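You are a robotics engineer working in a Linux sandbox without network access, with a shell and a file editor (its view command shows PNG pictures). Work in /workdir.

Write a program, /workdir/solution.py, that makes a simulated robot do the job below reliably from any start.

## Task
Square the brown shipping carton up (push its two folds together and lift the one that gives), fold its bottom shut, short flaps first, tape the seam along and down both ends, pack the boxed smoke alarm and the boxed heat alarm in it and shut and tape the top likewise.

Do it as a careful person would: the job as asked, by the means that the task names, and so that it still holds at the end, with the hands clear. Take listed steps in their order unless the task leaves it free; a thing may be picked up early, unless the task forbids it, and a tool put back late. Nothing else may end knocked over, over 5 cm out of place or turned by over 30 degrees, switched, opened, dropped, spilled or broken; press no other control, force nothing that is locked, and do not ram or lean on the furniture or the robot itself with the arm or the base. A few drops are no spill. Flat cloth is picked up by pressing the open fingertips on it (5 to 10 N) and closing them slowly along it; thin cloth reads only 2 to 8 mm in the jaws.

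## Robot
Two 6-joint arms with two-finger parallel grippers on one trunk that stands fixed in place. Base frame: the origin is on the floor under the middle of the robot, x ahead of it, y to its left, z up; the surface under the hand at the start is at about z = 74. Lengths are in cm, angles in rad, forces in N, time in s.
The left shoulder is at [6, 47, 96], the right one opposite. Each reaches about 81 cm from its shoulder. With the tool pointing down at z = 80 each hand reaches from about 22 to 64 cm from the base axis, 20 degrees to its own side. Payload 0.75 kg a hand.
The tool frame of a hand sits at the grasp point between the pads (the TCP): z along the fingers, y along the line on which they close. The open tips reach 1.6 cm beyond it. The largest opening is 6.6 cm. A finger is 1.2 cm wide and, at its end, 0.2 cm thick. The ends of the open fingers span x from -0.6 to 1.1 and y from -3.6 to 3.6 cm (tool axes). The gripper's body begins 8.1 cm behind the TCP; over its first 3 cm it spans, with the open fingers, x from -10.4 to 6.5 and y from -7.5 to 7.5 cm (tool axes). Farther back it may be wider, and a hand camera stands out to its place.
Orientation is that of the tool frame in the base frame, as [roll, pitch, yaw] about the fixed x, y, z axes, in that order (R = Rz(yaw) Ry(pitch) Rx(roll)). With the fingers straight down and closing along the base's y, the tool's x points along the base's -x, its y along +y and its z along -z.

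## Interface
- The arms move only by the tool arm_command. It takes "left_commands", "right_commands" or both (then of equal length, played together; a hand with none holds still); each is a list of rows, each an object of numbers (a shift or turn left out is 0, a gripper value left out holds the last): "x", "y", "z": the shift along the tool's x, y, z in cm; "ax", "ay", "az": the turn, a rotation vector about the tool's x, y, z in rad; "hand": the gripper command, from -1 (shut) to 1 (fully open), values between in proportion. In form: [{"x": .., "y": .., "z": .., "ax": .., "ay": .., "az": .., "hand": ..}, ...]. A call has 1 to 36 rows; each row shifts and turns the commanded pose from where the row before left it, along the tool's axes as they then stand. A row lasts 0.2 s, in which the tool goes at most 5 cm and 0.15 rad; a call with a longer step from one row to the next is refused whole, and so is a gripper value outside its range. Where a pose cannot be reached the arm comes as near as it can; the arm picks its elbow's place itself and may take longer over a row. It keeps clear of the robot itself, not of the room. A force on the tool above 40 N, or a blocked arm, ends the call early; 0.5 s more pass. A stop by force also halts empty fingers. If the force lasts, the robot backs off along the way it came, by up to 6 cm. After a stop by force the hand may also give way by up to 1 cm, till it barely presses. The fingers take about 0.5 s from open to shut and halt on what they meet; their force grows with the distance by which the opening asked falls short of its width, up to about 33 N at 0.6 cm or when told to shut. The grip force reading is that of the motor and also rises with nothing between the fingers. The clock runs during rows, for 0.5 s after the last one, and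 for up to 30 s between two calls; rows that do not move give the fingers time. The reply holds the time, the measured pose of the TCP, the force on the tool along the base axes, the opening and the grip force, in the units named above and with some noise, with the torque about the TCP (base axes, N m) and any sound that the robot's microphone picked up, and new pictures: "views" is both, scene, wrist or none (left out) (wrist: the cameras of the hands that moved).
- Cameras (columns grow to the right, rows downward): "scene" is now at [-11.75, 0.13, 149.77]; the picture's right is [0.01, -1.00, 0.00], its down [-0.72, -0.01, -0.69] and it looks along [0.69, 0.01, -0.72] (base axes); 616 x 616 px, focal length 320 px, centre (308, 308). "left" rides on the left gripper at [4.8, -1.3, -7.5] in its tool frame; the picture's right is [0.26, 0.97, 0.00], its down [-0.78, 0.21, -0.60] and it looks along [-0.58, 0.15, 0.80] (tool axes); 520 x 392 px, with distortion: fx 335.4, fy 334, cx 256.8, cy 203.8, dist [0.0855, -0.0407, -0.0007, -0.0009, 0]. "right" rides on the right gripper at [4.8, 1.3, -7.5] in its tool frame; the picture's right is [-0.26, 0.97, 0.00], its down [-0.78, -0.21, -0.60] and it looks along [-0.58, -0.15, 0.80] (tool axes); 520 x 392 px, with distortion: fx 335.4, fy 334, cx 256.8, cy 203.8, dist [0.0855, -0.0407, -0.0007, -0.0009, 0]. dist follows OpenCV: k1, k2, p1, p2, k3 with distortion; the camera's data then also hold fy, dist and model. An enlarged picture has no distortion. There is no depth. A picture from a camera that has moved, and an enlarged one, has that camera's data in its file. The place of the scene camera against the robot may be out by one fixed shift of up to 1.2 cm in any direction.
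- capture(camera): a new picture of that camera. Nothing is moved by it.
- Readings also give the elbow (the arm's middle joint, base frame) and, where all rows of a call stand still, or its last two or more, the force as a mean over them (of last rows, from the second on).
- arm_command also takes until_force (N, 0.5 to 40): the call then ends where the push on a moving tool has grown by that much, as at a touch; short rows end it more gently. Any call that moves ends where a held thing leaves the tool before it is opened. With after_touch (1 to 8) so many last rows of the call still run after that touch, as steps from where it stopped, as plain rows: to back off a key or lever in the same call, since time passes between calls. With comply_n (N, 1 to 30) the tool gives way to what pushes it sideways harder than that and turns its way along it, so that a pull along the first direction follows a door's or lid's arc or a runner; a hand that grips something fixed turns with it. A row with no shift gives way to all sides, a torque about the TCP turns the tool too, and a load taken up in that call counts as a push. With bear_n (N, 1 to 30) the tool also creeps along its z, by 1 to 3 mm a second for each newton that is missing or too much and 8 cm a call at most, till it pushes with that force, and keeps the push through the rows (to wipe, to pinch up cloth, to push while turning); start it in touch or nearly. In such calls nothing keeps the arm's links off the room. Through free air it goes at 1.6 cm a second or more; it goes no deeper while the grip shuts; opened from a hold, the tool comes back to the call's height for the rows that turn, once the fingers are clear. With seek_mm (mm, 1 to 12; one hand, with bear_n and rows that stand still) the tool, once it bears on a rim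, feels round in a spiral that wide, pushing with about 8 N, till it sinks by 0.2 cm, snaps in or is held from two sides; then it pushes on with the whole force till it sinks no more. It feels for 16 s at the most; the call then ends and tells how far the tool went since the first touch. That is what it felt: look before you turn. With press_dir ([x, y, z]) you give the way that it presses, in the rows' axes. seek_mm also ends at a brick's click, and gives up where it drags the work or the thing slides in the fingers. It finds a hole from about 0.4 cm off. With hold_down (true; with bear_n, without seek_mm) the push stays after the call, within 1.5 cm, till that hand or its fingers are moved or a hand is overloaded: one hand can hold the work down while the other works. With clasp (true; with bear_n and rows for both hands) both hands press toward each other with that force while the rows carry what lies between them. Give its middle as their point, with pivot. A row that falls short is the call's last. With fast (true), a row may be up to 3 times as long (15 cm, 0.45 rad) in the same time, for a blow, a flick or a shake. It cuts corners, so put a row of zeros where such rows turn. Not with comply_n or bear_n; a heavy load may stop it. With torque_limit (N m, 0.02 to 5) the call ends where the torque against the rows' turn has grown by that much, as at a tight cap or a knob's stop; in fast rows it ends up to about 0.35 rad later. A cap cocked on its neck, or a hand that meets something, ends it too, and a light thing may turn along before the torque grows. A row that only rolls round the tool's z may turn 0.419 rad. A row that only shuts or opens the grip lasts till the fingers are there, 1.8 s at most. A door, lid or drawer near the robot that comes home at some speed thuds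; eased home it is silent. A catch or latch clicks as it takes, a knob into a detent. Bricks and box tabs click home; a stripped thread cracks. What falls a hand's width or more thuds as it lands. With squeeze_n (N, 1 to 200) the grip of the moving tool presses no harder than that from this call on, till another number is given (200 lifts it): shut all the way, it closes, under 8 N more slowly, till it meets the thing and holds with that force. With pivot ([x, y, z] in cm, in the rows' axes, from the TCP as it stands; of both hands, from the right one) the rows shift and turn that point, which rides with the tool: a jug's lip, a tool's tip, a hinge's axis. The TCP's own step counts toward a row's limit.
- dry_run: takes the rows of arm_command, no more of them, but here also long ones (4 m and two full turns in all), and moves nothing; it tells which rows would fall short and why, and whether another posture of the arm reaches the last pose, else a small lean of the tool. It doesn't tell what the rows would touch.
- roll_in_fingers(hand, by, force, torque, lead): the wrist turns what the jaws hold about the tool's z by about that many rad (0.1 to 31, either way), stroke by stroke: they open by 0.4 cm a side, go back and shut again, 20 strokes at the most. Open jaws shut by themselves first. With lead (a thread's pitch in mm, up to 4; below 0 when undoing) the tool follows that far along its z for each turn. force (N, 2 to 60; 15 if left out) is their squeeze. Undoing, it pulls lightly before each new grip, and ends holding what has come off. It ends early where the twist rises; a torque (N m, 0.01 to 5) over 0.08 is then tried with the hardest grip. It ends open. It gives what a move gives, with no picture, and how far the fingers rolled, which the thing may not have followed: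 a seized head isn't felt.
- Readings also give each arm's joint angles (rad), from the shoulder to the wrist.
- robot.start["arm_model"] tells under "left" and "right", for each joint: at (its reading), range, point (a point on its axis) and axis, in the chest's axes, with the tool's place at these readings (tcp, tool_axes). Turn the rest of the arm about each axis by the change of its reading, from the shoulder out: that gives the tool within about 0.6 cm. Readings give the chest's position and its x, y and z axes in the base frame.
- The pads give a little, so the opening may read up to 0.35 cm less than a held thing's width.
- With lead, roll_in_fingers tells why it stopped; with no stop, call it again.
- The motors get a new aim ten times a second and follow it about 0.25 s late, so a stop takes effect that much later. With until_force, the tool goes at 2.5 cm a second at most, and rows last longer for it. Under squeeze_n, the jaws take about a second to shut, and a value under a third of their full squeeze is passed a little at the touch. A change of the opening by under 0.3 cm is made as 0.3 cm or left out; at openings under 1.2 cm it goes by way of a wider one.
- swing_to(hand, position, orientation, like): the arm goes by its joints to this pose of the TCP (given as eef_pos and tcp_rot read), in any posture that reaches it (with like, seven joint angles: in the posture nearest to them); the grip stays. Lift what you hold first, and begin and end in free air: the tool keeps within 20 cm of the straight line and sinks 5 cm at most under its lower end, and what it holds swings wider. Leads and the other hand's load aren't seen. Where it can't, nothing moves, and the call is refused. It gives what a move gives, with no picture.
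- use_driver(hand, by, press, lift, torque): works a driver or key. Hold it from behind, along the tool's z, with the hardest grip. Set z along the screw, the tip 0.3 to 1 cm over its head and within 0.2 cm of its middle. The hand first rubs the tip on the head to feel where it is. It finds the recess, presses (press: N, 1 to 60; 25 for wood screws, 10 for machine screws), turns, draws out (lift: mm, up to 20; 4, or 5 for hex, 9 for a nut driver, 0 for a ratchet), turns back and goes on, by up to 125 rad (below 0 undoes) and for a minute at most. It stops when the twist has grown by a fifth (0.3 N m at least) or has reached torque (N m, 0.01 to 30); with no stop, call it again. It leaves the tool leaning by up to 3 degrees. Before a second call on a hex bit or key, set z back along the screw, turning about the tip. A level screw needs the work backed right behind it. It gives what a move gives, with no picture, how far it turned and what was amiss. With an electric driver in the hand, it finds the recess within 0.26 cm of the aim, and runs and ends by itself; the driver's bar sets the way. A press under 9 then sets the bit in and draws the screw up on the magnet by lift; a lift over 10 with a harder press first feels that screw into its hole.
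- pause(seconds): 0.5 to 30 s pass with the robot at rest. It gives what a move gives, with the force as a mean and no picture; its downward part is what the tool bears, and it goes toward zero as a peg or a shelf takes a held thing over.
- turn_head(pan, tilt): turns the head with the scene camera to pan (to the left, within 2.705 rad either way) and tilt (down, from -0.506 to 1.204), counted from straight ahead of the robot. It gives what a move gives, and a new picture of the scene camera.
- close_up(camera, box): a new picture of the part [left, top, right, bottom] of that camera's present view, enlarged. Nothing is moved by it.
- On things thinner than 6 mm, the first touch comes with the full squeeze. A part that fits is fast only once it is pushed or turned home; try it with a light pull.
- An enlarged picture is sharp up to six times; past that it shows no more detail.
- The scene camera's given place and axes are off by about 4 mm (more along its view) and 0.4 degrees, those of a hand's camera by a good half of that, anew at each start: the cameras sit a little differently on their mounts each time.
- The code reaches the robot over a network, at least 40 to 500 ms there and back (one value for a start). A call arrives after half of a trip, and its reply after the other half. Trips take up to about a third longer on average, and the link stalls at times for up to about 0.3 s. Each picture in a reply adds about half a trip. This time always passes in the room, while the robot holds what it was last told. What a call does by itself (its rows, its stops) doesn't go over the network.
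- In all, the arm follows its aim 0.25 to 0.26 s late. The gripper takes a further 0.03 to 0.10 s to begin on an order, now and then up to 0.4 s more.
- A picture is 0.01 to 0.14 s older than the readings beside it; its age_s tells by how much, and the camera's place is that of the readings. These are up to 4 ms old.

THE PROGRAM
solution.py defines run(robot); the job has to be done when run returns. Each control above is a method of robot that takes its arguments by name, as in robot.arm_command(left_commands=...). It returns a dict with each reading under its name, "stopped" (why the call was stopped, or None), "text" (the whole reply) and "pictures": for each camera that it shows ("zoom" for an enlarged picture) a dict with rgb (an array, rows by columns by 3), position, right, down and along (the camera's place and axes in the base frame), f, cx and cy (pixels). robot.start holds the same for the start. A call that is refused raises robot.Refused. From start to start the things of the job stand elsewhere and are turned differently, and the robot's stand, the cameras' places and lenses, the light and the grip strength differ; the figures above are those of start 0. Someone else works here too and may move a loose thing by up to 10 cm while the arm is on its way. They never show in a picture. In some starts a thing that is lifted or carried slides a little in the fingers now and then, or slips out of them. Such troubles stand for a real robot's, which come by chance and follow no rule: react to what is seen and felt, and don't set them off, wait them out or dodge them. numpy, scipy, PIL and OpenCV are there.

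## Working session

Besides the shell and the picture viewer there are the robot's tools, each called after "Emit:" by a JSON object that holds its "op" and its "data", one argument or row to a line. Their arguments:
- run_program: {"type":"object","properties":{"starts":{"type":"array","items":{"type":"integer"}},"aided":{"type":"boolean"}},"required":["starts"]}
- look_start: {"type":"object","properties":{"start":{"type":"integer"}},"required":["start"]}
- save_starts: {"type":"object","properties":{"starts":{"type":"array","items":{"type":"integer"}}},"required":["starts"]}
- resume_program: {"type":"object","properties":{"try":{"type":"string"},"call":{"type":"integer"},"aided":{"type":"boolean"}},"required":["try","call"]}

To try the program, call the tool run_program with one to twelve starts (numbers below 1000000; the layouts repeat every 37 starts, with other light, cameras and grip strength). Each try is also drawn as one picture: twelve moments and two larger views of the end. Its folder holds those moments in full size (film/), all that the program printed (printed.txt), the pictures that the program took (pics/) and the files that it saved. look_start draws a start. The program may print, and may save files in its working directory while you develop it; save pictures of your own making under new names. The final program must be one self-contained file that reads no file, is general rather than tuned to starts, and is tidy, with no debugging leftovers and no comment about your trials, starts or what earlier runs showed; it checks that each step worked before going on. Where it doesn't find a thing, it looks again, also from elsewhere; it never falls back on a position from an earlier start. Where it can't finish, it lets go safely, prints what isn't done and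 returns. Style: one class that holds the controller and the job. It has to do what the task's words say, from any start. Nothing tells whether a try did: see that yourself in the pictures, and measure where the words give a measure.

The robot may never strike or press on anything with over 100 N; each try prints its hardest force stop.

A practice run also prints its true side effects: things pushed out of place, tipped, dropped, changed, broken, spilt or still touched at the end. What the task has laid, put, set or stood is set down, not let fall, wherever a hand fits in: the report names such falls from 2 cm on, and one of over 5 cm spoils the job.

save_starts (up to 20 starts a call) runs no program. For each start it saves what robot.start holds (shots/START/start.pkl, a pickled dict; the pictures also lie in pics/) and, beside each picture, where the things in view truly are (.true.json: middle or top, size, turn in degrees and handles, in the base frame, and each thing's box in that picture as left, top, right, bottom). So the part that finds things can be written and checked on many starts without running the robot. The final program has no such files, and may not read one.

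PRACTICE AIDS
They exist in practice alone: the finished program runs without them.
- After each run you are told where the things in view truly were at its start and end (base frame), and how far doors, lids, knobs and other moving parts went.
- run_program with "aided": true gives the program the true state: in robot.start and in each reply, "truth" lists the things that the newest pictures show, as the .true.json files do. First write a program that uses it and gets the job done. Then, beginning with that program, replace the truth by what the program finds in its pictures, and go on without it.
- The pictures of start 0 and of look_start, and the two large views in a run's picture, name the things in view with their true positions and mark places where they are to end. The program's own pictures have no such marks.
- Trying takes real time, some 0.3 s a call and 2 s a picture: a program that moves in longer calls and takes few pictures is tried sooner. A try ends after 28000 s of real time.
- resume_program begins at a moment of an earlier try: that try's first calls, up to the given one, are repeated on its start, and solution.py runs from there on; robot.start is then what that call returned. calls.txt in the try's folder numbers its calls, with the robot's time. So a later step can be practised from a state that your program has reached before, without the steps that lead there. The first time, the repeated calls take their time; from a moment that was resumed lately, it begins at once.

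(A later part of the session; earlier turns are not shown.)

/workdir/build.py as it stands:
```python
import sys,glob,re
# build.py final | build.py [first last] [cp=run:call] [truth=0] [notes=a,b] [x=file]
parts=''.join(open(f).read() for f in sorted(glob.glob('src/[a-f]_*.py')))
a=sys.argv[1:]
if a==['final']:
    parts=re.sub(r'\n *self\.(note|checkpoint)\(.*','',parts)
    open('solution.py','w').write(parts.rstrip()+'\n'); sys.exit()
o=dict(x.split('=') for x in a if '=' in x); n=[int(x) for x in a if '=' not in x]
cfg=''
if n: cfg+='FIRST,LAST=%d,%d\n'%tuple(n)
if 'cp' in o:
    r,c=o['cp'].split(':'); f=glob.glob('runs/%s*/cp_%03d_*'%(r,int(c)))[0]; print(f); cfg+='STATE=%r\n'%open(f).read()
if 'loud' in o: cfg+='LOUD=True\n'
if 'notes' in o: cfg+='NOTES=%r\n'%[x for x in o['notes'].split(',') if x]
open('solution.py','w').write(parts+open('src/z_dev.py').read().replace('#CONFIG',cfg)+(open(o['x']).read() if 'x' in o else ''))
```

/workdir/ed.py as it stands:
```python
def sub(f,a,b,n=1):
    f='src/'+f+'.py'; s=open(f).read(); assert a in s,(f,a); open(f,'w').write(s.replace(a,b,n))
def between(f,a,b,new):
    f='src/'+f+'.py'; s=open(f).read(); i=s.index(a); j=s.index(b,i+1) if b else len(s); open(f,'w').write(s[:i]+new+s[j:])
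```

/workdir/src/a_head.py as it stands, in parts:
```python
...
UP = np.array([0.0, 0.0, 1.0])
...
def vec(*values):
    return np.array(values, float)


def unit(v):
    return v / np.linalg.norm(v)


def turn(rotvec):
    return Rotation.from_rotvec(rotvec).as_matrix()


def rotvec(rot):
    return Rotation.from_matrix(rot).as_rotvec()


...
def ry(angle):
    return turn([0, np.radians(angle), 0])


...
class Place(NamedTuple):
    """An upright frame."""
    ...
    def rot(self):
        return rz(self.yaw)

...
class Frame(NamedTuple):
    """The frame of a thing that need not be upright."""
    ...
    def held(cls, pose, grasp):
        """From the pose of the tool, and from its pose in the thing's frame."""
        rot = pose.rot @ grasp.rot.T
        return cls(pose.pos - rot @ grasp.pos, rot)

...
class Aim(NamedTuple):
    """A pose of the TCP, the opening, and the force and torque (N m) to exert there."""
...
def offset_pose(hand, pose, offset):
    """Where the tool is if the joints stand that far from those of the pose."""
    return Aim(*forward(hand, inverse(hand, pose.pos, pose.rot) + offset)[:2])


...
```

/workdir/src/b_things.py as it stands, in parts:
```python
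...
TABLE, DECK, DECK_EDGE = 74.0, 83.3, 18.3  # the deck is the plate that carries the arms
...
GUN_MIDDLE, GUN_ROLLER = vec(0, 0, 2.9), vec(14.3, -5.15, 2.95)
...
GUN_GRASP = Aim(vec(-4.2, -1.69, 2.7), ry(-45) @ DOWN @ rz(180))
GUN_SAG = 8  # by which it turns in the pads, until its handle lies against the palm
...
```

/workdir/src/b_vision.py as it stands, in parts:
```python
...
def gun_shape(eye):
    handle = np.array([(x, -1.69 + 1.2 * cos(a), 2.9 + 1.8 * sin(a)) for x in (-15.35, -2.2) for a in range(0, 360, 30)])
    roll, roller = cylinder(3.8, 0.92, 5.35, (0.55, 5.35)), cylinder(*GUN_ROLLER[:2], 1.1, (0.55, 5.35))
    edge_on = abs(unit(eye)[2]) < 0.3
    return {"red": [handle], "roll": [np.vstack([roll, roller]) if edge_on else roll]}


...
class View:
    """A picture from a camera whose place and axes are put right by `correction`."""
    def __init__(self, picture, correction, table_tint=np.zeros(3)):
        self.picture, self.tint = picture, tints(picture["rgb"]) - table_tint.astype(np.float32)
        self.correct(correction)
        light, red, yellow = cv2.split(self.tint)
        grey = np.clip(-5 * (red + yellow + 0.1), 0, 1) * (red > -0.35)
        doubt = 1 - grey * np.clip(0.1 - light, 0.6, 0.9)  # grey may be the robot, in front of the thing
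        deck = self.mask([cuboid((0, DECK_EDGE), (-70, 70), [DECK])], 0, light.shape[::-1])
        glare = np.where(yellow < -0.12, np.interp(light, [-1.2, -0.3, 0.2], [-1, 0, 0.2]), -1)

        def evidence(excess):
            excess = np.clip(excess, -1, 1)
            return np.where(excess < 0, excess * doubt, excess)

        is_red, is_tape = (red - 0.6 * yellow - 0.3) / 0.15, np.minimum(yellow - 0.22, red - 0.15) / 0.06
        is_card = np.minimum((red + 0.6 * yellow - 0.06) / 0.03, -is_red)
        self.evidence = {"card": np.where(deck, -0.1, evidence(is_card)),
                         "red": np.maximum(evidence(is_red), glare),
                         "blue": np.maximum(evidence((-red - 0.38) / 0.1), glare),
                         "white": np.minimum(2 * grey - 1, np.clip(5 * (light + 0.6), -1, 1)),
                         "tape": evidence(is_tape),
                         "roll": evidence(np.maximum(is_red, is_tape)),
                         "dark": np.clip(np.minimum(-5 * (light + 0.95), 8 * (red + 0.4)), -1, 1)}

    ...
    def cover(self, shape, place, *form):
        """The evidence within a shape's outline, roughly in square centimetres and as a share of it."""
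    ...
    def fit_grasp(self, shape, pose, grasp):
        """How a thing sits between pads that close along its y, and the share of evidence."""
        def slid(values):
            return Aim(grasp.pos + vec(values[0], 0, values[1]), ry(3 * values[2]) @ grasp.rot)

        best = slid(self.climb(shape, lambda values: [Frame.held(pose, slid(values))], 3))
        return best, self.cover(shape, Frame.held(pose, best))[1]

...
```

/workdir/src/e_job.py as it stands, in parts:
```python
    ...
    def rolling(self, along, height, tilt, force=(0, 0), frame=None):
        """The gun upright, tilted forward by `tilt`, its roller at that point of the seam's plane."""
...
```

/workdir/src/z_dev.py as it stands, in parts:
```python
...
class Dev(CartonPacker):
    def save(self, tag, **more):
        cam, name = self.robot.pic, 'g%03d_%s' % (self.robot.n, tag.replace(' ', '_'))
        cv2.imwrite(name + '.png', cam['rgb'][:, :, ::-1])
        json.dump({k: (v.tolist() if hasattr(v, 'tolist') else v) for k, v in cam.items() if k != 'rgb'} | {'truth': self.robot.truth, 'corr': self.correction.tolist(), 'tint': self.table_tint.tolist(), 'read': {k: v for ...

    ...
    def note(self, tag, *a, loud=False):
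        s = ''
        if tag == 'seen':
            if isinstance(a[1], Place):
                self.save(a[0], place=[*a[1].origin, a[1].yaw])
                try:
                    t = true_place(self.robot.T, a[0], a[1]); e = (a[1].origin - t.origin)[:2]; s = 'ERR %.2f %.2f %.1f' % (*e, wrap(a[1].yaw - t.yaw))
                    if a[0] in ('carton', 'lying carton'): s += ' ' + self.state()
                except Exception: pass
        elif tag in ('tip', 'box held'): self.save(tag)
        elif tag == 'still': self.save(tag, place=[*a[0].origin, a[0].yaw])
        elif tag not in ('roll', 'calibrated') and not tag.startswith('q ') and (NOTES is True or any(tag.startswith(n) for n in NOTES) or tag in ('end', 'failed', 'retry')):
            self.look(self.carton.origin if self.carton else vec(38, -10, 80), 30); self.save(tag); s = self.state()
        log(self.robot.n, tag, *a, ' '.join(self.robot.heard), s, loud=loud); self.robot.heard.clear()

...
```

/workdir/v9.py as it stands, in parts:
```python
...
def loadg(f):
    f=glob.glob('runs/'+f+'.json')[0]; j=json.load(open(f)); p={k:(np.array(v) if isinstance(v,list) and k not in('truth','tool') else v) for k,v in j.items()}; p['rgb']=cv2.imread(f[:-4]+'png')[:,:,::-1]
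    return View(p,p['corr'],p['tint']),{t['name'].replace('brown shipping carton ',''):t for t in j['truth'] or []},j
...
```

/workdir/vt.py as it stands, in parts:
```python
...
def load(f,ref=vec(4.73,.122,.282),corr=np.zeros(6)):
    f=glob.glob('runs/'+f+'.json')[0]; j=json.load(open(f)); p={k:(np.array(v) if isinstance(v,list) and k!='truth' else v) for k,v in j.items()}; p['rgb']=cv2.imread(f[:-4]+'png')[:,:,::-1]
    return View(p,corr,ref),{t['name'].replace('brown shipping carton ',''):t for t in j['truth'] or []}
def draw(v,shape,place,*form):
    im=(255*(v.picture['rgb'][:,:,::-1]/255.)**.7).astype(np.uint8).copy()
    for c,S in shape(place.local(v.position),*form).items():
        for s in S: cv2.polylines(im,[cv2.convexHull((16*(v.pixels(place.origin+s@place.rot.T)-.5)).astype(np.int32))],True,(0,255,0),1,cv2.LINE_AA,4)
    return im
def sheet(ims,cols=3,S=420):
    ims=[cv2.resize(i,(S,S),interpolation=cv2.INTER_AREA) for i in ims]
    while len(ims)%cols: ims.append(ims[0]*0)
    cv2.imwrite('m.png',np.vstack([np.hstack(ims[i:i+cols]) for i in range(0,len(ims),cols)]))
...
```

```bash
cd /workdir && for s in 37 38 39 40 41 42 43 44 45 46 47 48; do echo "-- $s"; grep -h "gun held\|calibrated" runs/121_start$s/log.txt | cut -c1-150; done; echo; grep -h "q arrival" runs/121_start*/log.txt | awk '{print $4}' | sort -n | tail -30 | tr '\n' ' '; grep "q arrival 1\.\|q arrival 0\.[89]" runs/121_start*/log.txt | cut -c6-90
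```

```text
-- 37
25 calibrated 20 [ 0.15 -1.24 -0.16  0.01  0.29  0.13] [ 1.09  0.03  0.05 -1.24  1.77 -0.  ] [ 0.42  0.14 -0.12  0.29 -0.65  0.  ] 0.06  
241 gun held [ 0.09 -1.69  3.43] [ 0.   -4.86  0.  ] 0.49  
284 gun held [-0.3  -1.69  2.91] [ 0.   -5.32 -0.  ] 0.46  
334 gun held [-0.02 -1.69  2.92] [ 0.   -9.26  0.  ] 0.46  
372 gun held [ 0.05 -1.69  3.1 ] [ 0.   -3.18 -0.  ] 0.49  
424 gun held [-0.02 -1.69  2.96] [ 0.   -4.89 -0.  ] 0.48  
-- 38
25 calibrated 20 [-0.12 -0.02 -0.3   0.14  0.36  0.47] [-0.85  0.14 -0.2   3.02 -0.42  0.  ] [ 1.05  0.22 -0.13 -1.47 -1.91  0.  ] 0.09  
207 gun held [-3.84 -1.69  2.95] [ 0.   -8.85 -0.  ] 0.54  
424 gun held [-4.25 -1.69  2.81] [ 0.   -7.92 -0.  ] 0.57  
-- 39
25 calibrated 20 [ 1.38 -0.5  -0.63  0.12  0.21  0.44] [ 0.14 -0.04 -0.05  1.64  0.01  0.  ] [ 0.26 -0.06 -0.2   0.93 -2.08 -0.  ] 0.06  
261 gun held [-0.39 -1.69  2.53] [ 0.   -7.63 -0.  ] 0.46  
301 gun held [-0.24 -1.69  2.75] [ 0.   -7.47 -0.  ] 0.47  
351 gun held [-0.28 -1.69  2.89] [ 0.   -6.38  0.  ] 0.48  
393 gun held [-0.21 -1.69  2.78] [ 0.  -6.2 -0. ] 0.47  
442 gun held [ 0.07 -1.69  2.66] [ 0.   -8.12 -0.  ] 0.46  
-- 40
25 calibrated 20 [-0.45  0.2  -0.1   0.08  0.27  0.32] [-0.33  0.11 -0.28  2.32  0.73 -0.  ] [ 0.89  0.16 -0.46 -0.87 -1.44 -0.  ] 0.07  
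205 gun held [-4.56 -1.69  2.91] [-0.   -0.31  0.  ] 0.54  
407 gun held [-5.02 -1.69  2.67] [ 0.   -7.73  0.  ] 0.50  
-- 41
25 calibrated 20 [-0.94  0.29 -0.07  0.09  0.27  0.02] [ 0.03  0.1  -0.36 -1.01 -0.02  0.  ] [ 0.29  0.15  0.19 -1.39  0.5  -0.  ] 0.06  
221 gun held [-4.4  -1.69  3.55] [  0.  -13.8   0. ] 0.70  
262 gun held [-4.24 -1.69  2.73] [ 0.   -8.99  0.  ] 0.59  
467 gun held [-4.45 -1.69  2.73] [ 0.   -8.75 -0.  ] 0.60  
-- 42
25 calibrated 20 [-0.67 -0.29  0.32  0.09  0.24  0.6 ] [0.19 0.1  0.1  1.32 1.45 0.  ] [ 0.02  0.02 -0.24  1.72 -0.72  0.  ] 0.06  
222 gun held [-4.6  -1.69  2.79] [ 0.   -2.57 -0.  ] 0.56  
426 gun held [-4.79 -1.69  2.6 ] [ 0.   -7.75 -0.  ] 0.52  
-- 43
25 calibrated 19 [ 0.94  1.91 -0.95 -0.07 -0.09 -0.16] [-1.39  0.23  0.14  3.03 -2.31  0.  ] [-1.83 -0.33 -0.45  5.18  0.43  0.  ] 0.08  
210 gun held [-4.01 -1.69  2.79] [ 0.   -5.63  0.  ] 0.49  
431 gun held [-4.13 -1.69  2.6 ] [ 0.   -7.35 -0.  ] 0.49  
498 gun held [-4.21 -1.69  2.6 ] [ 0.   -7.15 -0.  ] 0.49  
-- 44
25 calibrated 20 [-0.19  0.46 -0.7   0.12  0.19  0.05] [-0.37  0.04 -0.12  1.2  -0.07 -0.  ] [ 0.83  0.12 -0.36 -1.31 -0.63 -0.  ] 0.06  
212 gun held [-4.34 -1.69  2.73] [ 0.   -7.86  0.  ] 0.52  
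423 gun held [-4.46 -1.69  2.71] [ 0.   -7.71 -0.  ] 0.53  
-- 45
25 calibrated 19 [ 0.39 -0.3  -0.47 -0.25 -0.1  -0.07] [-1.02  0.25 -0.31  1.87 -0.56  0.  ] [-0.01  0.11 -0.07  0.32  1.11 -0.  ] 0.07  
206 gun held [-4.6  -1.69  2.69] [ 0.   -8.22  0.  ] 0.54  
250 gun held [-4.82 -1.69  2.59] [ 0.   -7.18  0.  ] 0.53  
296 gun held [-4.64 -1.69  2.69] [ 0.   -8.04  0.  ] 0.52  
341 gun held [-4.63 -1.69  2.69] [ 0.   -7.84 -0.  ] 0.52  
394 gun held [-4.67 -1.69  2.56] [ 0.   -7.71  0.  ] 0.51  
-- 46
25 calibrated 20 [ 0.89 -0.8  -0.87  0.07  0.06 -0.06] [ 1.57 -0.07 -0.2  -3.28 -1.49  0.  ] [-0.    0.1   0.04  0.71 -3.56 -0.  ] 0.05  
227 gun held [-4.5  -1.69  2.95] [0.   0.24 0.  ] 0.53  
446 gun held [-2.7  -1.69  2.99] [ 0.   -0.63 -0.  ] 0.48  
-- 47
25 calibrated 19 [-0.34 -0.45 -0.    0.07 -0.42 -0.48] [-1.72  0.12  0.02  3.06 -1.1   0.  ] [ 0.21  0.05 -0.02 -1.65  1.78  0.  ] 0.06  
203 gun held [-4.69 -1.69  2.9 ] [ 0.   -7.13  0.  ] 0.51  
406 gun held [-4.52 -1.69  3.  ] [ 0.  -2.7 -0. ] 0.53  
-- 48
25 calibrated 20 [ 0.03  0.21 -0.29  0.14 -0.45 -0.45] [-0.95  0.14  0.23  1.46 -0.96 -0.  ] [-1.18 -0.2  -0.3   2.41  2.1  -0.  ] 0.07  
216 gun held [-4.76 -1.69  3.03] [ 0.   -1.01 -0.  ] 0.52  
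457 gun held [-3.05 -1.69  2.98] [ 0.   -0.97  0.  ] 0.47  

0.86 0.86 0.86 0.87 0.88 0.89 0.90 0.92 0.92 0.93 0.94 0.94 0.94 0.97 0.98 0.99 1.00 1.00 1.02 1.02 1.05 1.10 1.13 1.23 1.30 1.60 1.91 1.93 2.12 2.33 121_start37/log.txt:78 q arrival 0.86 [ 0.18 -0.2   0.81]  
121_start37/log.txt:107 q arrival 0.82 [-0.06 -0.42  0.7 ]  
121_start37/log.txt:124 q arrival 1.00 [ 0.23 -0.62  0.75]  
121_start37/log.txt:165 q arrival 0.88 [ 0.33 -0.19  0.79]  
121_start37/log.txt:165 q arrival 0.80 [0.3  0.29 0.69]  
121_start43/log.txt:135 q arrival 0.90 [ 0.29 -0.1   0.84]  
121_start43/log.txt:135 q arrival 0.94 [0.33 0.32 0.82]  
121_start43/log.txt:147 q arrival 0.83 [-0.   -0.04  0.83]  
121_start43/log.txt:147 q arrival 0.82 [0.19 0.21 0.77]  
121_start43/log.txt:212 q arrival 1.30 [ 0.46 -0.6   1.06]  
121_start43/log.txt:278 q arrival 0.83 [ 0.31 -0.21  0.74]  
121_start43/log.txt:278 q arrival 0.80 [0.26 0.32 0.68]  
121_start43/log.txt:289 q arrival 0.83 [0.18 0.19 0.79]  
121_start43/log.txt:367 q arrival 0.80 [-0.05 -0.28  0.74]  
121_start43/log.txt:367 q arrival 0.82 [0.31 0.17 0.73]  
121_start43/log.txt:500 q arrival 1.23 [ 0.67 -0.63  0.81]  
121_start44/log.txt:137 q arrival 0.85 [ 0.37 -0.16  0.74]  
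121_start44/log.txt:137 q arrival 0.92 [0.46 0.44 0.66]  
121_start44/log.txt:149 q arrival 0.94 [-0.14  0.41  0.83]  
121_start44/log.txt:278 q arrival 0.85 [ 0.19 -0.04  0.83]  
121_start44/log.txt:291 q arrival 0.99 [-0.01  0.25  0.96]  
121_start44/log.txt:349 q arrival 0.87 [-0.    0.19  0.85]  
121_start44/log.txt:413 q arrival 0.83 [0.15 0.59 0.56]  
121_start45/log.txt:137 q arrival 0.93 [0.24 0.43 0.79]  
121_start45/log.txt:147 q arrival 0.94 [ 0.04 -0.11  0.93]  
121_start45/log.txt:147 q arrival 0.89 [0.   0.33 0.83]  
121_start45/log.txt:208 q arrival 1.60 [ 0.56 -1.08  1.04]  
121_start45/log.txt:252 q arrival 1.91 [ 0.71 -1.06  1.42]  
121_start45/log.txt:330 q arrival 0.83 [0.49 0.5  0.45]  
121_start45/log.txt:343 q arrival 1.93 [ 0.97 -1.25  1.09]  
121_start45/log.txt:384 q arrival 1.00 [0.42 0.78 0.46]  
121_start46/log.txt:155 q arrival 0.83 [ 0.26 -0.17  0.77]  
121_start46/log.txt:155 q arrival 0.82 [0.37 0.27 0.69]  
121_start46/log.txt:167 q arrival 1.13 [ 0.06 -0.04  1.12]  
121_start46/log.txt:167 q arrival 0.97 [-0.28 -0.02  0.93]  
121_start46/log.txt:229 q arrival 0.92 [ 0.6  -0.44  0.54]  
121_start46/log.txt:294 q arrival 0.98 [ 0.38 -0.08  0.9 ]  
121_start46/log.txt:305 q arrival 1.10 [ 0.4  -0.37  0.96]  
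121_start46/log.txt:382 q arrival 1.02 [ 0.27 -0.27  0.94]  
121_start46/log.txt:436 q arrival 0.86 [0.7  0.1  0.49]  
121_start46/log.txt:448 q arrival 1.02 [ 0.4  -0.37  0.86]  
121_start48/log.txt:140 q arrival 0.84 [ 0.37 -0.15  0.73]  
121_start48/log.txt:140 q arrival 0.80 [0.41 0.33 0.61]  
121_start48/log.txt:152 q arrival 0.83 [-0.14 -0.19  0.8 ]  
121_start48/log.txt:218 q arrival 1.05 [ 0.23 -0.59  0.84]  
121_start48/log.txt:285 q arrival 0.80 [ 0.2  -0.22  0.74]  
121_start48/log.txt:296 q arrival 0.85 [ 0.22 -0.05  0.81]  
121_start48/log.txt:368 q arrival 0.86 [ 0.07 -0.3   0.81]  
```

```bash
cd /workdir && ls runs/121_start37/pics | sed -n 1,400p | grep -E "^(22|23|24)" | tr '\n' ' '; grep -n "tape gun\|still" runs/121_start37/log.txt | tail -14 | cut -c1-150; cat vs.py; sed -n 1,40p v9.py
```

```text
244_zoom.json 244_zoom.png 245_zoom.json 245_zoom.png 248_zoom.json 248_zoom.png 151:309 still (36.4 -13.1 94.8|50) (36.3 -13.0 94.8|50) 605.35 605.73 0.83  
154:318 still (37.6 -14.2 94.8|51) (37.6 -14.3 94.8|51) 537.18 537.55 0.74  
157:322 seen tape gun (43.0 -53.4 74.0|2) 0.91  ERR -0.04 0.69 0.8
159:327 still (43.0 -53.4 74.0|2) (43.0 -53.3 74.0|2) 96.14 96.57 0.86  
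162:335 retry tape the tape gun has slid in the fingers  | (37.6 -14.3 88.9|49) wall 90 B 90 90 90 89 T 0 - 0 2 gun x -18.7 tilt 92
169:357 still (37.0 -13.5 94.8|51) (37.0 -13.5 94.8|51) 548.92 549.12 0.76  
172:361 seen tape gun (43.1 -53.0 74.0|1) 0.91  ERR -0.01 0.67 0.8
174:366 still (43.1 -53.0 74.0|1) (43.1 -53.0 74.0|1) 95.28 95.51 0.86  
177:373 retry tape the tape gun has slid in the fingers  | (36.9 -13.7 88.9|49) wall 90 B 90 90 90 89 T 0 - 1 1 gun x -19.8 tilt 87
187:399 still (36.3 -13.0 94.8|50) (36.3 -12.9 94.8|50) 604.21 604.96 0.83  
190:408 still (37.7 -14.3 94.8|51) (37.6 -14.3 94.8|51) 537.99 538.28 0.75  
193:412 seen tape gun (42.9 -53.2 74.0|1) 0.91  ERR -0.10 0.75 0.3
195:417 still (42.9 -53.2 74.0|1) (43.0 -53.2 74.0|2) 95.92 96.21 0.86  
198:FAILED Trouble('the tape gun has slid in the fingers') ['<lambda>:1602', 'persist:735', 'tape:1555', 'lay_tape:1529', 'measure_gun:1457']
import sys,glob,cv2,numpy as np
# vs.py cols size pattern... -> m.png
cols,size=int(sys.argv[1]),int(sys.argv[2]); ims=[]
for p in sys.argv[3:]:
    for f in sorted(glob.glob('runs/'+p+'*.png')):
        im=cv2.resize(cv2.imread(f),(size,size),interpolation=cv2.INTER_AREA); im=(255*(im/255.)**0.7).astype(np.uint8)
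        cv2.putText(im,f.split('/')[-1][:-4],(3,14),0,0.45,(0,255,255),1); ims.append(im)
while len(ims)%cols: ims.append(ims[0]*0)
cv2.imwrite('m.png',np.vstack([np.hstack(ims[i:i+cols]) for i in range(0,len(ims),cols)]))
exec(open('vt.py').read().split("if __name__")[0])
def loadg(f):
    f=glob.glob('runs/'+f+'.json')[0]; j=json.load(open(f)); p={k:(np.array(v) if isinstance(v,list) and k not in('truth','tool') else v) for k,v in j.items()}; p['rgb']=cv2.imread(f[:-4]+'png')[:,:,::-1]
    return View(p,p['corr'],p['tint']),{t['name'].replace('brown shipping carton ',''):t for t in j['truth'] or []},j
ims=[]
for i in range(4):
    v,T,j=loadg('078*/g*show%d'%i); pose=Aim(*map(np.array,j['tool']))
    g,share=v.fit_grasp(gun_shape,pose,GUN_GRASP._replace(rot=ry(-GUN_SAG)@GUN_GRASP.rot))
    F=Frame.held(pose,g); t=T['red tape gun']
    print(g.pos,np.degrees(rotvec(g.rot@GUN_GRASP.rot.T)),share,'centre err',F.origin+F.rot@GUN_MIDDLE-t['centre'],'tilt',np.degrees(np.arccos(F.rot[2,2])),t['tilt'],'roller',g.rot.T@(GUN_ROLLER-g.pos))
    ims.append(draw(v,gun_shape,F))
sheet(ims,4,420)
```

```bash
cd /workdir && ls runs/121_start37/pics | tr '\n' ' ' | cut -c1-1500; echo; sed -n 236,244p runs/121_start37/calls.txt; sed -n '/def draw/,/^if/p' vt.py
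```

```text
000_left.json 000_left.png 000_right.json 000_right.png 000_scene.json 000_scene.png 005_scene.json 005_scene.png 008_zoom.json 008_zoom.png 010_zoom.json 010_zoom.png 013_zoom.json 013_zoom.png 015_zoom.json 015_zoom.png 018_zoom.json 018_zoom.png 020_zoom.json 020_zoom.png 023_zoom.json 023_zoom.png 025_zoom.json 025_zoom.png 028_zoom.json 028_zoom.png 030_zoom.json 030_zoom.png 033_scene.json 033_scene.png 034_zoom.json 034_zoom.png 035_scene.json 035_scene.png 036_zoom.json 036_zoom.png 037_scene.json 037_scene.png 038_zoom.json 038_zoom.png 042_zoom.json 042_zoom.png 049_zoom.json 049_zoom.png 056_scene.json 056_scene.png 057_zoom.json 057_zoom.png 058_scene.json 058_scene.png 059_zoom.json 059_zoom.png 060_scene.json 060_scene.png 061_zoom.json 061_zoom.png 062_scene.json 062_scene.png 063_zoom.json 063_zoom.png 064_scene.json 064_scene.png 065_zoom.json 065_zoom.png 072_zoom.json 072_zoom.png 089_scene.json 089_scene.png 090_zoom.json 090_zoom.png 091_scene.json 091_scene.png 092_zoom.json 092_zoom.png 099_zoom.json 099_zoom.png 118_scene.json 118_scene.png 119_zoom.json 119_zoom.png 120_scene.json 120_scene.png 121_zoom.json 121_zoom.png 122_scene.json 122_scene.png 123_zoom.json 123_zoom.png 124_scene.json 124_scene.png 125_zoom.json 125_zoom.png 132_zoom.json 132_zoom.png 144_scene.json 144_scene.png 145_zoom.json 145_zoom.png 152_zoom.json 152_zoom.png 169_zoom.json 169_zoom.png 188_zoom.json 188_zoom.png 189_scene.json 189_scene.png 190_zoom.json 190_zoom.png 193_

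236 423.8 s arm_command
237 425.4 s arm_command
238 427.4 s arm_command
239 429.7 s arm_command
240 436.1 s arm_command
241 436.4 s close_up
242 436.9 s close_up
243 439.3 s arm_command
244 441.3 s arm_command
def draw(v,shape,place,*form):
    im=(255*(v.picture['rgb'][:,:,::-1]/255.)**.7).astype(np.uint8).copy()
    for c,S in shape(place.local(v.position),*form).items():
        for s in S: cv2.polylines(im,[cv2.convexHull((16*(v.pixels(place.origin+s@place.rot.T)-.5)).astype(np.int32))],True,(0,255,0),1,cv2.LINE_AA,4)
    return im
def sheet(ims,cols=3,S=420):
    ims=[cv2.resize(i,(S,S),interpolation=cv2.INTER_AREA) for i in ims]
    while len(ims)%cols: ims.append(ims[0]*0)
    cv2.imwrite('m.png',np.vstack([np.hstack(ims[i:i+cols]) for i in range(0,len(ims),cols)]))
if __name__=='__main__':
```

```bash
cd /workdir && cat > /tmp/f.py <<'EOF'
import glob,cv2,numpy as np,sys
def before(run,g):
    ref=cv2.imread(glob.glob(f'runs/{run}/{g}*.png')[0]); fs=sorted(glob.glob(f'runs/{run}/pics/*.png'))
    for i,f in enumerate(fs):
        im=cv2.imread(f)
        if im.shape==ref.shape and np.abs(im.astype(int)-ref).mean()<0.5: return fs[i-1]
fs=[before('121_start37','g242'),before('121_start37','g335'),before('121_start39','g262'),before('121_start41','g222')]
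print(fs)
ims=[cv2.resize((255*(cv2.imread(f)/255.)**.7).astype(np.uint8),(560,560)) for f in fs]
cv2.imwrite('m.png',np.vstack([np.hstack(ims[:2]),np.hstack(ims[2:])]))
EOF
python3 /tmp/f.py
```

```text
['runs/121_start37/pics/278_zoom.png', 'runs/121_start37/pics/376_zoom.png', 'runs/121_start39/pics/300_zoom.png', 'runs/121_start41/pics/257_zoom.png']
```

View /workdir/m.png

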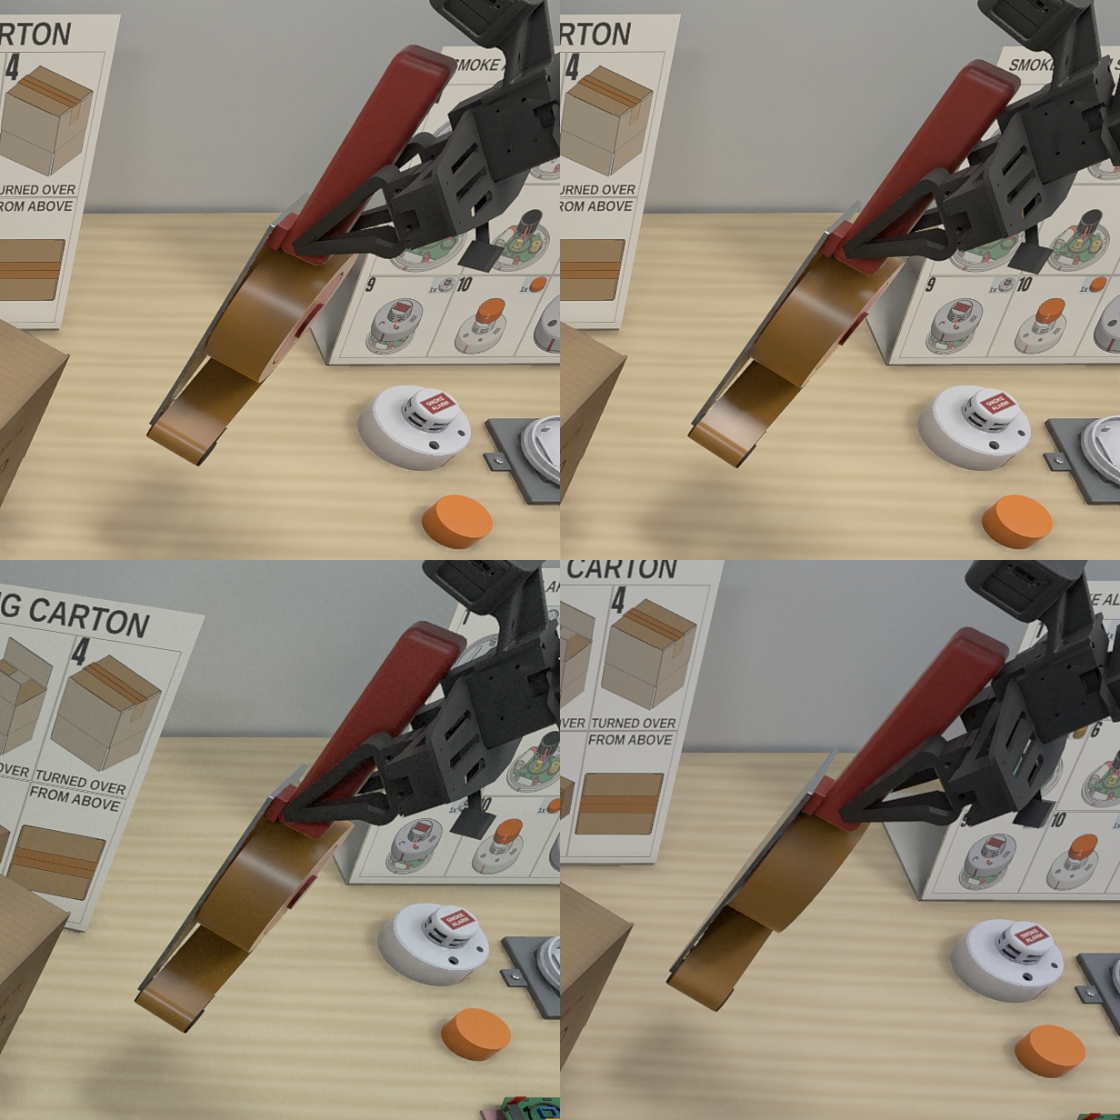

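```bash
cd /workdir && cat > /tmp/p.py <<'EOF'
import sys; sys.path.insert(0,'/workdir')
from ed import *
sub('b_vision','''return {"red": [handle], "roll"''','''return {"handle": [handle], "roll"''')
sub('b_vision','''                         "tape": evidence(is_tape),
''','''                         "handle": evidence(is_red),
                         "tape": evidence(is_tape),
''')
sub('z_dev',"elif tag in ('tip', 'box held'): self.save(tag)","elif tag in ('tip', 'box held', 'gun held'): self.save(tag, offset=[o.tolist() for o in self.offset.values()])")
EOF
python3 /tmp/p.py; cat > v23.py <<'EOF'
exec(open('v9.py').read().split('ims=[]')[0])
import pickle,base64
ims=[]
for run,g,pic in (('121_start37','g242','278'),('121_start37','g335','376'),('121_start39','g262','300'),('121_start41','g222','257')):
    _,T,j=loadg(run+'/'+g+'*')
    st=pickle.loads(base64.b64decode(open(sorted(glob.glob(f'runs/{run}/cp_*'))[-1]).read()))[1]
    p=json.load(open(f'runs/{run}/pics/{pic}_zoom.json')); p={k:(np.array(v) if isinstance(v,list) else v) for k,v in p.items()}; p['rgb']=cv2.imread(f'runs/{run}/pics/{pic}_zoom.png')[:,:,::-1]
    v=View(p,j['corr'],j['tint'])
    r=j['read']; pose=offset_pose('right',Aim(np.array(r['right_eef_pos']),Rotation.from_euler('xyz',r['right_tcp_rot']).as_matrix()),st['offset']['right'])
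    g,share=v.fit_grasp(gun_shape,pose,GUN_GRASP._replace(rot=ry(-GUN_SAG)@GUN_GRASP.rot))
    F=Frame.held(pose,g); t=T['red tape gun']
    print(g.pos,np.degrees(rotvec(g.rot@GUN_GRASP.rot.T)),share,'centre err',F.origin+F.rot@GUN_MIDDLE-t['centre'])
    print([round(v.cover(gun_shape,Frame.held(pose,g._replace(pos=g.pos+vec(d,0,0))))[0]) for d in range(-3,7)])
    ims.append(draw(v,gun_shape,F))
sheet(ims,4,400)
EOF
python3 build.py notes=x; python3 v23.py
```

```text
Traceback (most recent call last):
  File "/workdir/v23.py", line 8, in <module>
    v=View(p,j['corr'],j['tint'])
  File "<string>", line 336, in __init__
AttributeError: 'list' object has no attribute 'astype'
```

```bash
cd /workdir && sed -i "s/v=View(p,j\['corr'\],j\['tint'\])/v=View(p,np.array(j['corr']),np.array(j['tint']))/" v23.py && python3 v23.py
```

```text
[ 0.14 -1.69  3.4 ] [ 0.   -4.86  0.  ] 0.45557076590401785 centre err [0.76 0.59 4.53]
[103, 107, 111, 116, 114, 110, 107, 102, 96, 90]
[ 0.06 -1.69  2.86] [ 0.  -9.7 -0. ] 0.42240656826791445 centre err [0.55 0.27 4.75]
[97, 101, 104, 108, 104, 102, 100, 97, 91, 86]
[-4.64 -1.69  2.58] [ 0.   -7.66 -0.  ] 0.4882058611445943 centre err [ 1.3   0.58 -0.01]
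[58, 81, 101, 113, 104, 104, 110, 113, 110, 105]
[-4.62 -1.69  3.51] [  0.   -14.09  -0.  ] 0.678969155276171 centre err [-0.43 -0.22 -0.08]
[103, 124, 144, 151, 145, 139, 134, 131, 128, 124]
```

```bash
cd /workdir && cat >> v23.py <<'EOF'
EOF
sed -i 's/    ims.append(draw(v,gun_shape,F))/    F=Frame.held(pose,GUN_GRASP._replace(pos=GUN_GRASP.pos+vec(-.3,0,0),rot=ry(-GUN_SAG)@GUN_GRASP.rot)); ims.append(draw(v,gun_shape,F)); ev.append(np.dstack([(127+127*v.evidence[k]).astype(np.uint8) for k in ("tape","tape","handle")]))/; s/^ims=\[\]$/ims=[]; ev=[]/; s/^sheet(ims,4,400)/sheet(ims+ev,4,400)/' v23.py && python3 v23.py >/dev/null
```

```text
(no output)
```

View /workdir/m.png

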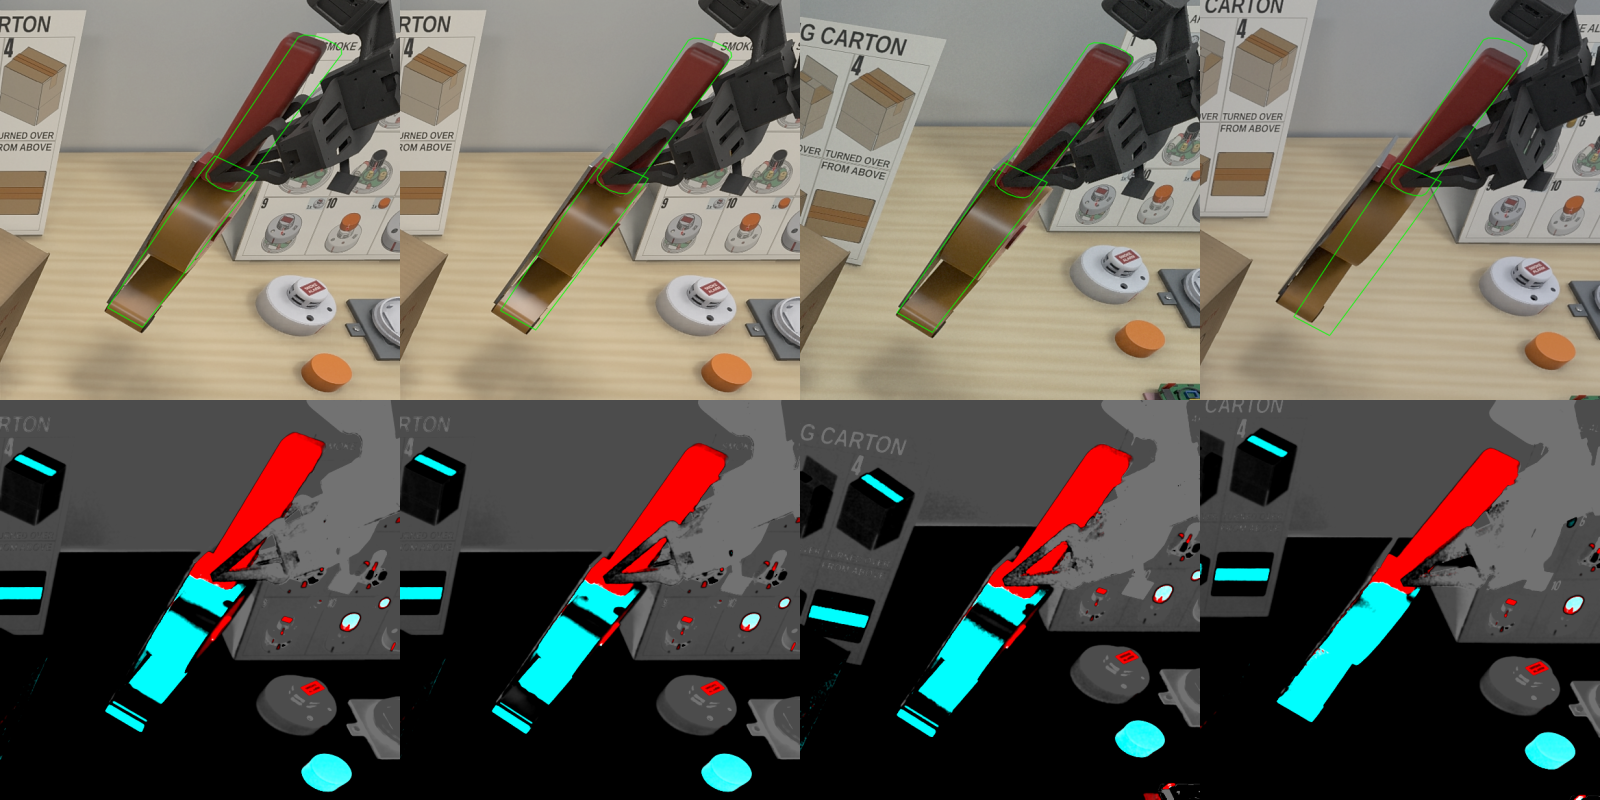

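```bash
cd /workdir && cat > /tmp/p.py <<'EOF'
import sys; sys.path.insert(0,'/workdir')
from ed import *
between('b_vision','    edge_on = abs(unit(eye)[2]) < 0.3','def tube_shape','''    if abs(unit(eye)[2]) < 0.3:  # edge on
        return {"handle": [handle], "tape": [np.vstack([roll, roller])]}
    return {"handle": [handle], "roll": [roll]}


''')
EOF
python3 /tmp/p.py; python3 build.py notes=x; cat > v24.py <<'EOF'
exec(open('v9.py').read().split('ims=[]')[0])
import pickle,base64,re
class J(CartonPacker):
    def __init__(s): s.gun_grasp=GUN_GRASP._replace(rot=ry(-GUN_SAG)@GUN_GRASP.rot)
aim=J().rolling(0,0,0,frame=Place(vec(38,-40,TABLE+14),51))
for run in sorted(glob.glob('runs/121_*')+glob.glob('runs/116_*')+glob.glob('runs/102_*')):
    st=pickle.loads(base64.b64decode(open(sorted(glob.glob(f'{run}/cp_*'))[-1]).read()))[1]
    out=[]
    for f in sorted(glob.glob(run+'/pics/*zoom.json')):
        p={k:(np.array(v) if isinstance(v,list) else v) for k,v in json.load(open(f)).items()}
        if p['position'][2]<140: continue
        d=aim.pos-4*UP-p['position']-st['correction'][:3]; A=turn(st['correction'][3:])@np.array([p[a] for a in('right','down','along')]); s=A@d
        px=p['f']*s[:2]/s[2]+vec(p['cx'],p['cy']); im=None
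        if np.abs(px-308).max()>25: continue
        p['rgb']=cv2.imread(f[:-4]+'png')[:,:,::-1]; v=View(p,st['correction'],st['table_tint'])
        g0=J().gun_grasp
        g,share=v.fit_grasp(gun_shape,aim,g0)
        prof=[v.cover(gun_shape,Frame.held(aim,g._replace(pos=g.pos+vec(d,0,0))))[0] for d in (0,-2,2,3,4,5)]
        out.append('x %.1f z %.1f a %.0f s %.2f drop %.0f %.0f'%(g.pos[0],g.pos[2],np.degrees(rotvec(g.rot@GUN_GRASP.rot.T))[1],share,prof[0]-prof[1],prof[0]-max(prof[2:])))
    print(run[5:],' | '.join(out[:3]))
EOF
python3 v24.py
```

```text
Traceback (most recent call last):
  File "/workdir/v24.py", line 3, in <module>
    class J(CartonPacker):
            ^^^^^^^^^^^^
NameError: name 'CartonPacker' is not defined
```

```bash
cd /workdir && head -5 vt.py; sed -i "1s/.*/exec(open('solution.py').read().split('# ============================================================================ DEV')[0]); import glob,json/" v24.py && python3 v24.py
```

```text
# offline vision test on old snapshots
import json,glob,sys,time
exec(''.join(open(f).read() for f in sorted(glob.glob('src/[ab]_*.py'))))
np.set_printoptions(precision=2,suppress=True,linewidth=170)
exec(open('src/z_dev.py').read().split('def true_carton')[1].join(['def true_carton','']).split('def run')[0])
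102_start1 x -5.0 z 3.1 a -2 s 0.41 drop 24 19 | x -4.5 z 3.1 a -2 s 0.41 drop 23 21 | x -4.1 z 3.4 a -3 s 0.42 drop 22 20
102_start10 x -3.9 z 2.8 a -3 s 0.44 drop 23 22 | x -3.9 z 3.0 a -3 s 0.43 drop 24 22 | x -4.0 z 2.9 a -3 s 0.44 drop 23 21
102_start11 
102_start13 x -4.5 z 2.5 a -6 s 0.40 drop 25 12 | x -4.3 z 2.4 a -10 s 0.46 drop 23 11
102_start14 x -4.2 z 2.6 a -3 s 0.44 drop 21 22 | x -4.4 z 2.8 a -6 s 0.47 drop 24 19
102_start16 x -3.6 z 2.3 a -3 s 0.48 drop 27 22 | x -3.8 z 3.0 a -6 s 0.49 drop 24 25
102_start6 x -4.1 z 2.4 a -8 s 0.40 drop 22 13 | x -4.1 z 2.7 a -8 s 0.41 drop 21 17
102_start9 x -4.8 z 2.7 a -4 s 0.40 drop 22 23 | x -5.0 z 2.6 a -6 s 0.41 drop 21 23
116_start25 x -4.8 z 2.8 a -11 s 0.43 drop 23 27 | x -4.5 z 3.0 a -8 s 0.42 drop 23 23
116_start26 x -4.1 z 3.2 a -2 s 0.46 drop 24 22 | x -4.6 z 3.3 a -5 s 0.42 drop 23 24
116_start27 x -3.9 z 2.4 a -1 s 0.44 drop 26 20 | x -3.7 z 2.5 a -3 s 0.45 drop 24 20
116_start28 x -4.2 z 2.2 a -9 s 0.37 drop 24 21 | x -4.8 z 2.9 a -13 s 0.46 drop 23 26
116_start29 x -5.2 z 2.2 a -6 s 0.46 drop 21 23 | x -4.9 z 2.3 a -9 s 0.46 drop 21 22
116_start30 x -4.1 z 2.7 a -4 s 0.47 drop 27 24 | x -4.2 z 2.6 a -4 s 0.46 drop 22 27
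116_start31 x -4.4 z 2.8 a -11 s 0.52 drop 23 14 | x -4.5 z 2.6 a -10 s 0.50 drop 24 13
116_start32 x -4.2 z 2.2 a -5 s 0.41 drop 23 21 | x -4.3 z 2.4 a -6 s 0.40 drop 24 22 | x -4.2 z 2.0 a -5 s 0.39 drop 23 22
116_start33 x -4.5 z 3.0 a -4 s 0.39 drop 23 26 | x -5.7 z 2.7 a -4 s 0.39 drop 21 28
116_start34 x -3.9 z 2.2 a -2 s 0.43 drop 25 14 | x -4.1 z 2.2 a -3 s 0.45 drop 20 18
116_start35 x -4.3 z 2.9 a -1 s 0.47 drop 24 20 | x -4.3 z 2.7 a 0 s 0.46 drop 22 19
116_start36 x -4.5 z 2.3 a -10 s 0.48 drop 22 15 | x -3.8 z 3.1 a -12 s 0.54 drop 23 15
121_start37 x -3.9 z 2.9 a -6 s 0.42 drop 24 24 | x -4.7 z 2.9 a -7 s 0.40 drop 20 26 | x -4.8 z 2.9 a -11 s 0.40 drop 22 23
121_start38 x -5.0 z 3.0 a -9 s 0.48 drop 22 20 | x -5.0 z 2.9 a -9 s 0.50 drop 21 22
121_start39 x -4.7 z 2.5 a -8 s 0.43 drop 22 23 | x -4.3 z 2.8 a -9 s 0.43 drop 23 23 | x -4.4 z 3.0 a -7 s 0.44 drop 23 22
121_start40 x -5.1 z 3.1 a -1 s 0.46 drop 22 27 | x -5.0 z 2.4 a -8 s 0.40 drop 23 28
121_start41 x -5.3 z 3.7 a -15 s 0.63 drop 22 23 | x -4.7 z 3.0 a -10 s 0.53 drop 22 18 | x -5.1 z 3.1 a -10 s 0.53 drop 22 18
121_start42 x -4.7 z 2.8 a -3 s 0.48 drop 24 24 | x -5.1 z 2.4 a -8 s 0.44 drop 24 25
121_start43 x -4.0 z 2.5 a -7 s 0.40 drop 22 15 | x -4.3 z 2.3 a -8 s 0.41 drop 25 14 | x -3.9 z 2.4 a -9 s 0.40 drop 25 14
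121_start44 x -4.7 z 2.4 a -9 s 0.44 drop 22 19 | x -4.6 z 2.6 a -9 s 0.44 drop 22 22
121_start45 x -4.7 z 2.1 a -9 s 0.43 drop 23 13 | x -4.4 z 2.1 a -9 s 0.41 drop 21 13 | x -4.4 z 1.8 a -10 s 0.40 drop 27 11
121_start46 x -4.5 z 2.8 a -1 s 0.43 drop 23 21 | x -4.6 z 2.7 a -3 s 0.43 drop 23 21
121_start47 x -4.9 z 2.9 a -8 s 0.44 drop 22 24 | x -4.6 z 3.0 a -3 s 0.46 drop 23 23
121_start48 x -4.5 z 2.7 a -3 s 0.44 drop 21 24 | x -5.1 z 2.8 a -0 s 0.44 drop 22 21
```

```bash
cd /workdir && python3 vs.py 2 700 121_start45/g209 121_start45/g253; python3 - <<'EOF'
import json,glob
for g in ('g209','g253'):
    j=json.load(open(glob.glob('/workdir/runs/121_start45/'+g+'*.json')[0])); print({k:v for k,v in j['read'].items() if k.startswith('right')})
EOF
grep -h -A3 "gun held" runs/121_start43/log.txt runs/121_start46/log.txt | cut -c1-100
```

```text
{'right_eef_pos': [54.86, -28.55, 109.89], 'right_tcp_rot': [3.094, 0.676, -2.311], 'right_force': [0.4, 1.1, 1.8], 'right_ft_torque': [-0.09, 0.26, 0.11], 'right_gripper_width': 2.17, 'right_grasp_force': 30.7, 'right_joint angles': [0.206, 0.209, 0.0, 1.316, 0.466, 1.112, -0.744], 'right_elbow': [17.8, -44.48, 124.09], "right joints allow a turn about the tool's z of": [3.665, -2.269]}
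{'right_eef_pos': [54.59, -28.53, 110.5], 'right_tcp_rot': [3.1, 0.711, -2.345], 'right_force': [0.1, -0.2, 1.4], 'right_ft_torque': [-0.13, 0.24, 0.1], 'right_gripper_width': 2.17, 'right_grasp_force': 29.6, 'right_joint angles': [0.211, 0.173, 0.0, 1.361, 0.471, 1.058, -0.719], 'right_elbow': [16.8, -44.71, 124.52], "right joints allow a turn about the tool's z of": [3.665, -2.269]}
210 gun held [-4.01 -1.69  2.79] [ 0.   -5.63  0.  ] 0.49  
212 q arrival 1.30 [ 0.46 -0.6   1.06]  
215 roll [-13.4  -4.7  -5. ] [0.39 0.72 0.02] rip 
216 roll [-12.7  -1.5  -5. ] [-0.04  0.16 -0.26] rip 
--
431 gun held [-4.13 -1.69  2.6 ] [ 0.   -7.35 -0.  ] 0.49  
433 q arrival 0.79 [ 0.45 -0.4   0.51]  
436 roll [-13.4  -4.7  -5. ] [0.18 0.59 0.03] rip 
437 roll [-12.8  -1.5  -5. ] [-0.04  0.03 -0.17] rip 
--
498 gun held [-4.21 -1.69  2.6 ] [ 0.   -7.15 -0.  ] 0.49  
500 q arrival 1.23 [ 0.67 -0.63  0.81]  
504 roll [-13.4  -4.7  -5. ] [0.47 0.56 0.17] rip 
505 roll [-12.8  -1.5  -5. ] [ 0.12  0.05 -0.02] rip 
--
227 gun held [-4.5  -1.69  2.95] [0.   0.24 0.  ] 0.53  
229 q arrival 0.92 [ 0.6  -0.44  0.54]  
232 roll [-13.4  -4.7  -5. ] [0.29 0.42 0.28] rip 
233 roll [-13.   -1.5  -5. ] [-0.02  0.04  0.12] rip 
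--
446 gun held [-2.7  -1.69  2.99] [ 0.   -0.63 -0.  ] 0.48  
448 q arrival 1.02 [ 0.4  -0.37  0.86]  
451 roll [-13.4  -4.7  -5. ] [ 0.06  0.17 -0.22] rip 
452 roll [-13.2  -1.5  -5. ] [-0.04  0.05 -0.4 ] snap, rip 
```

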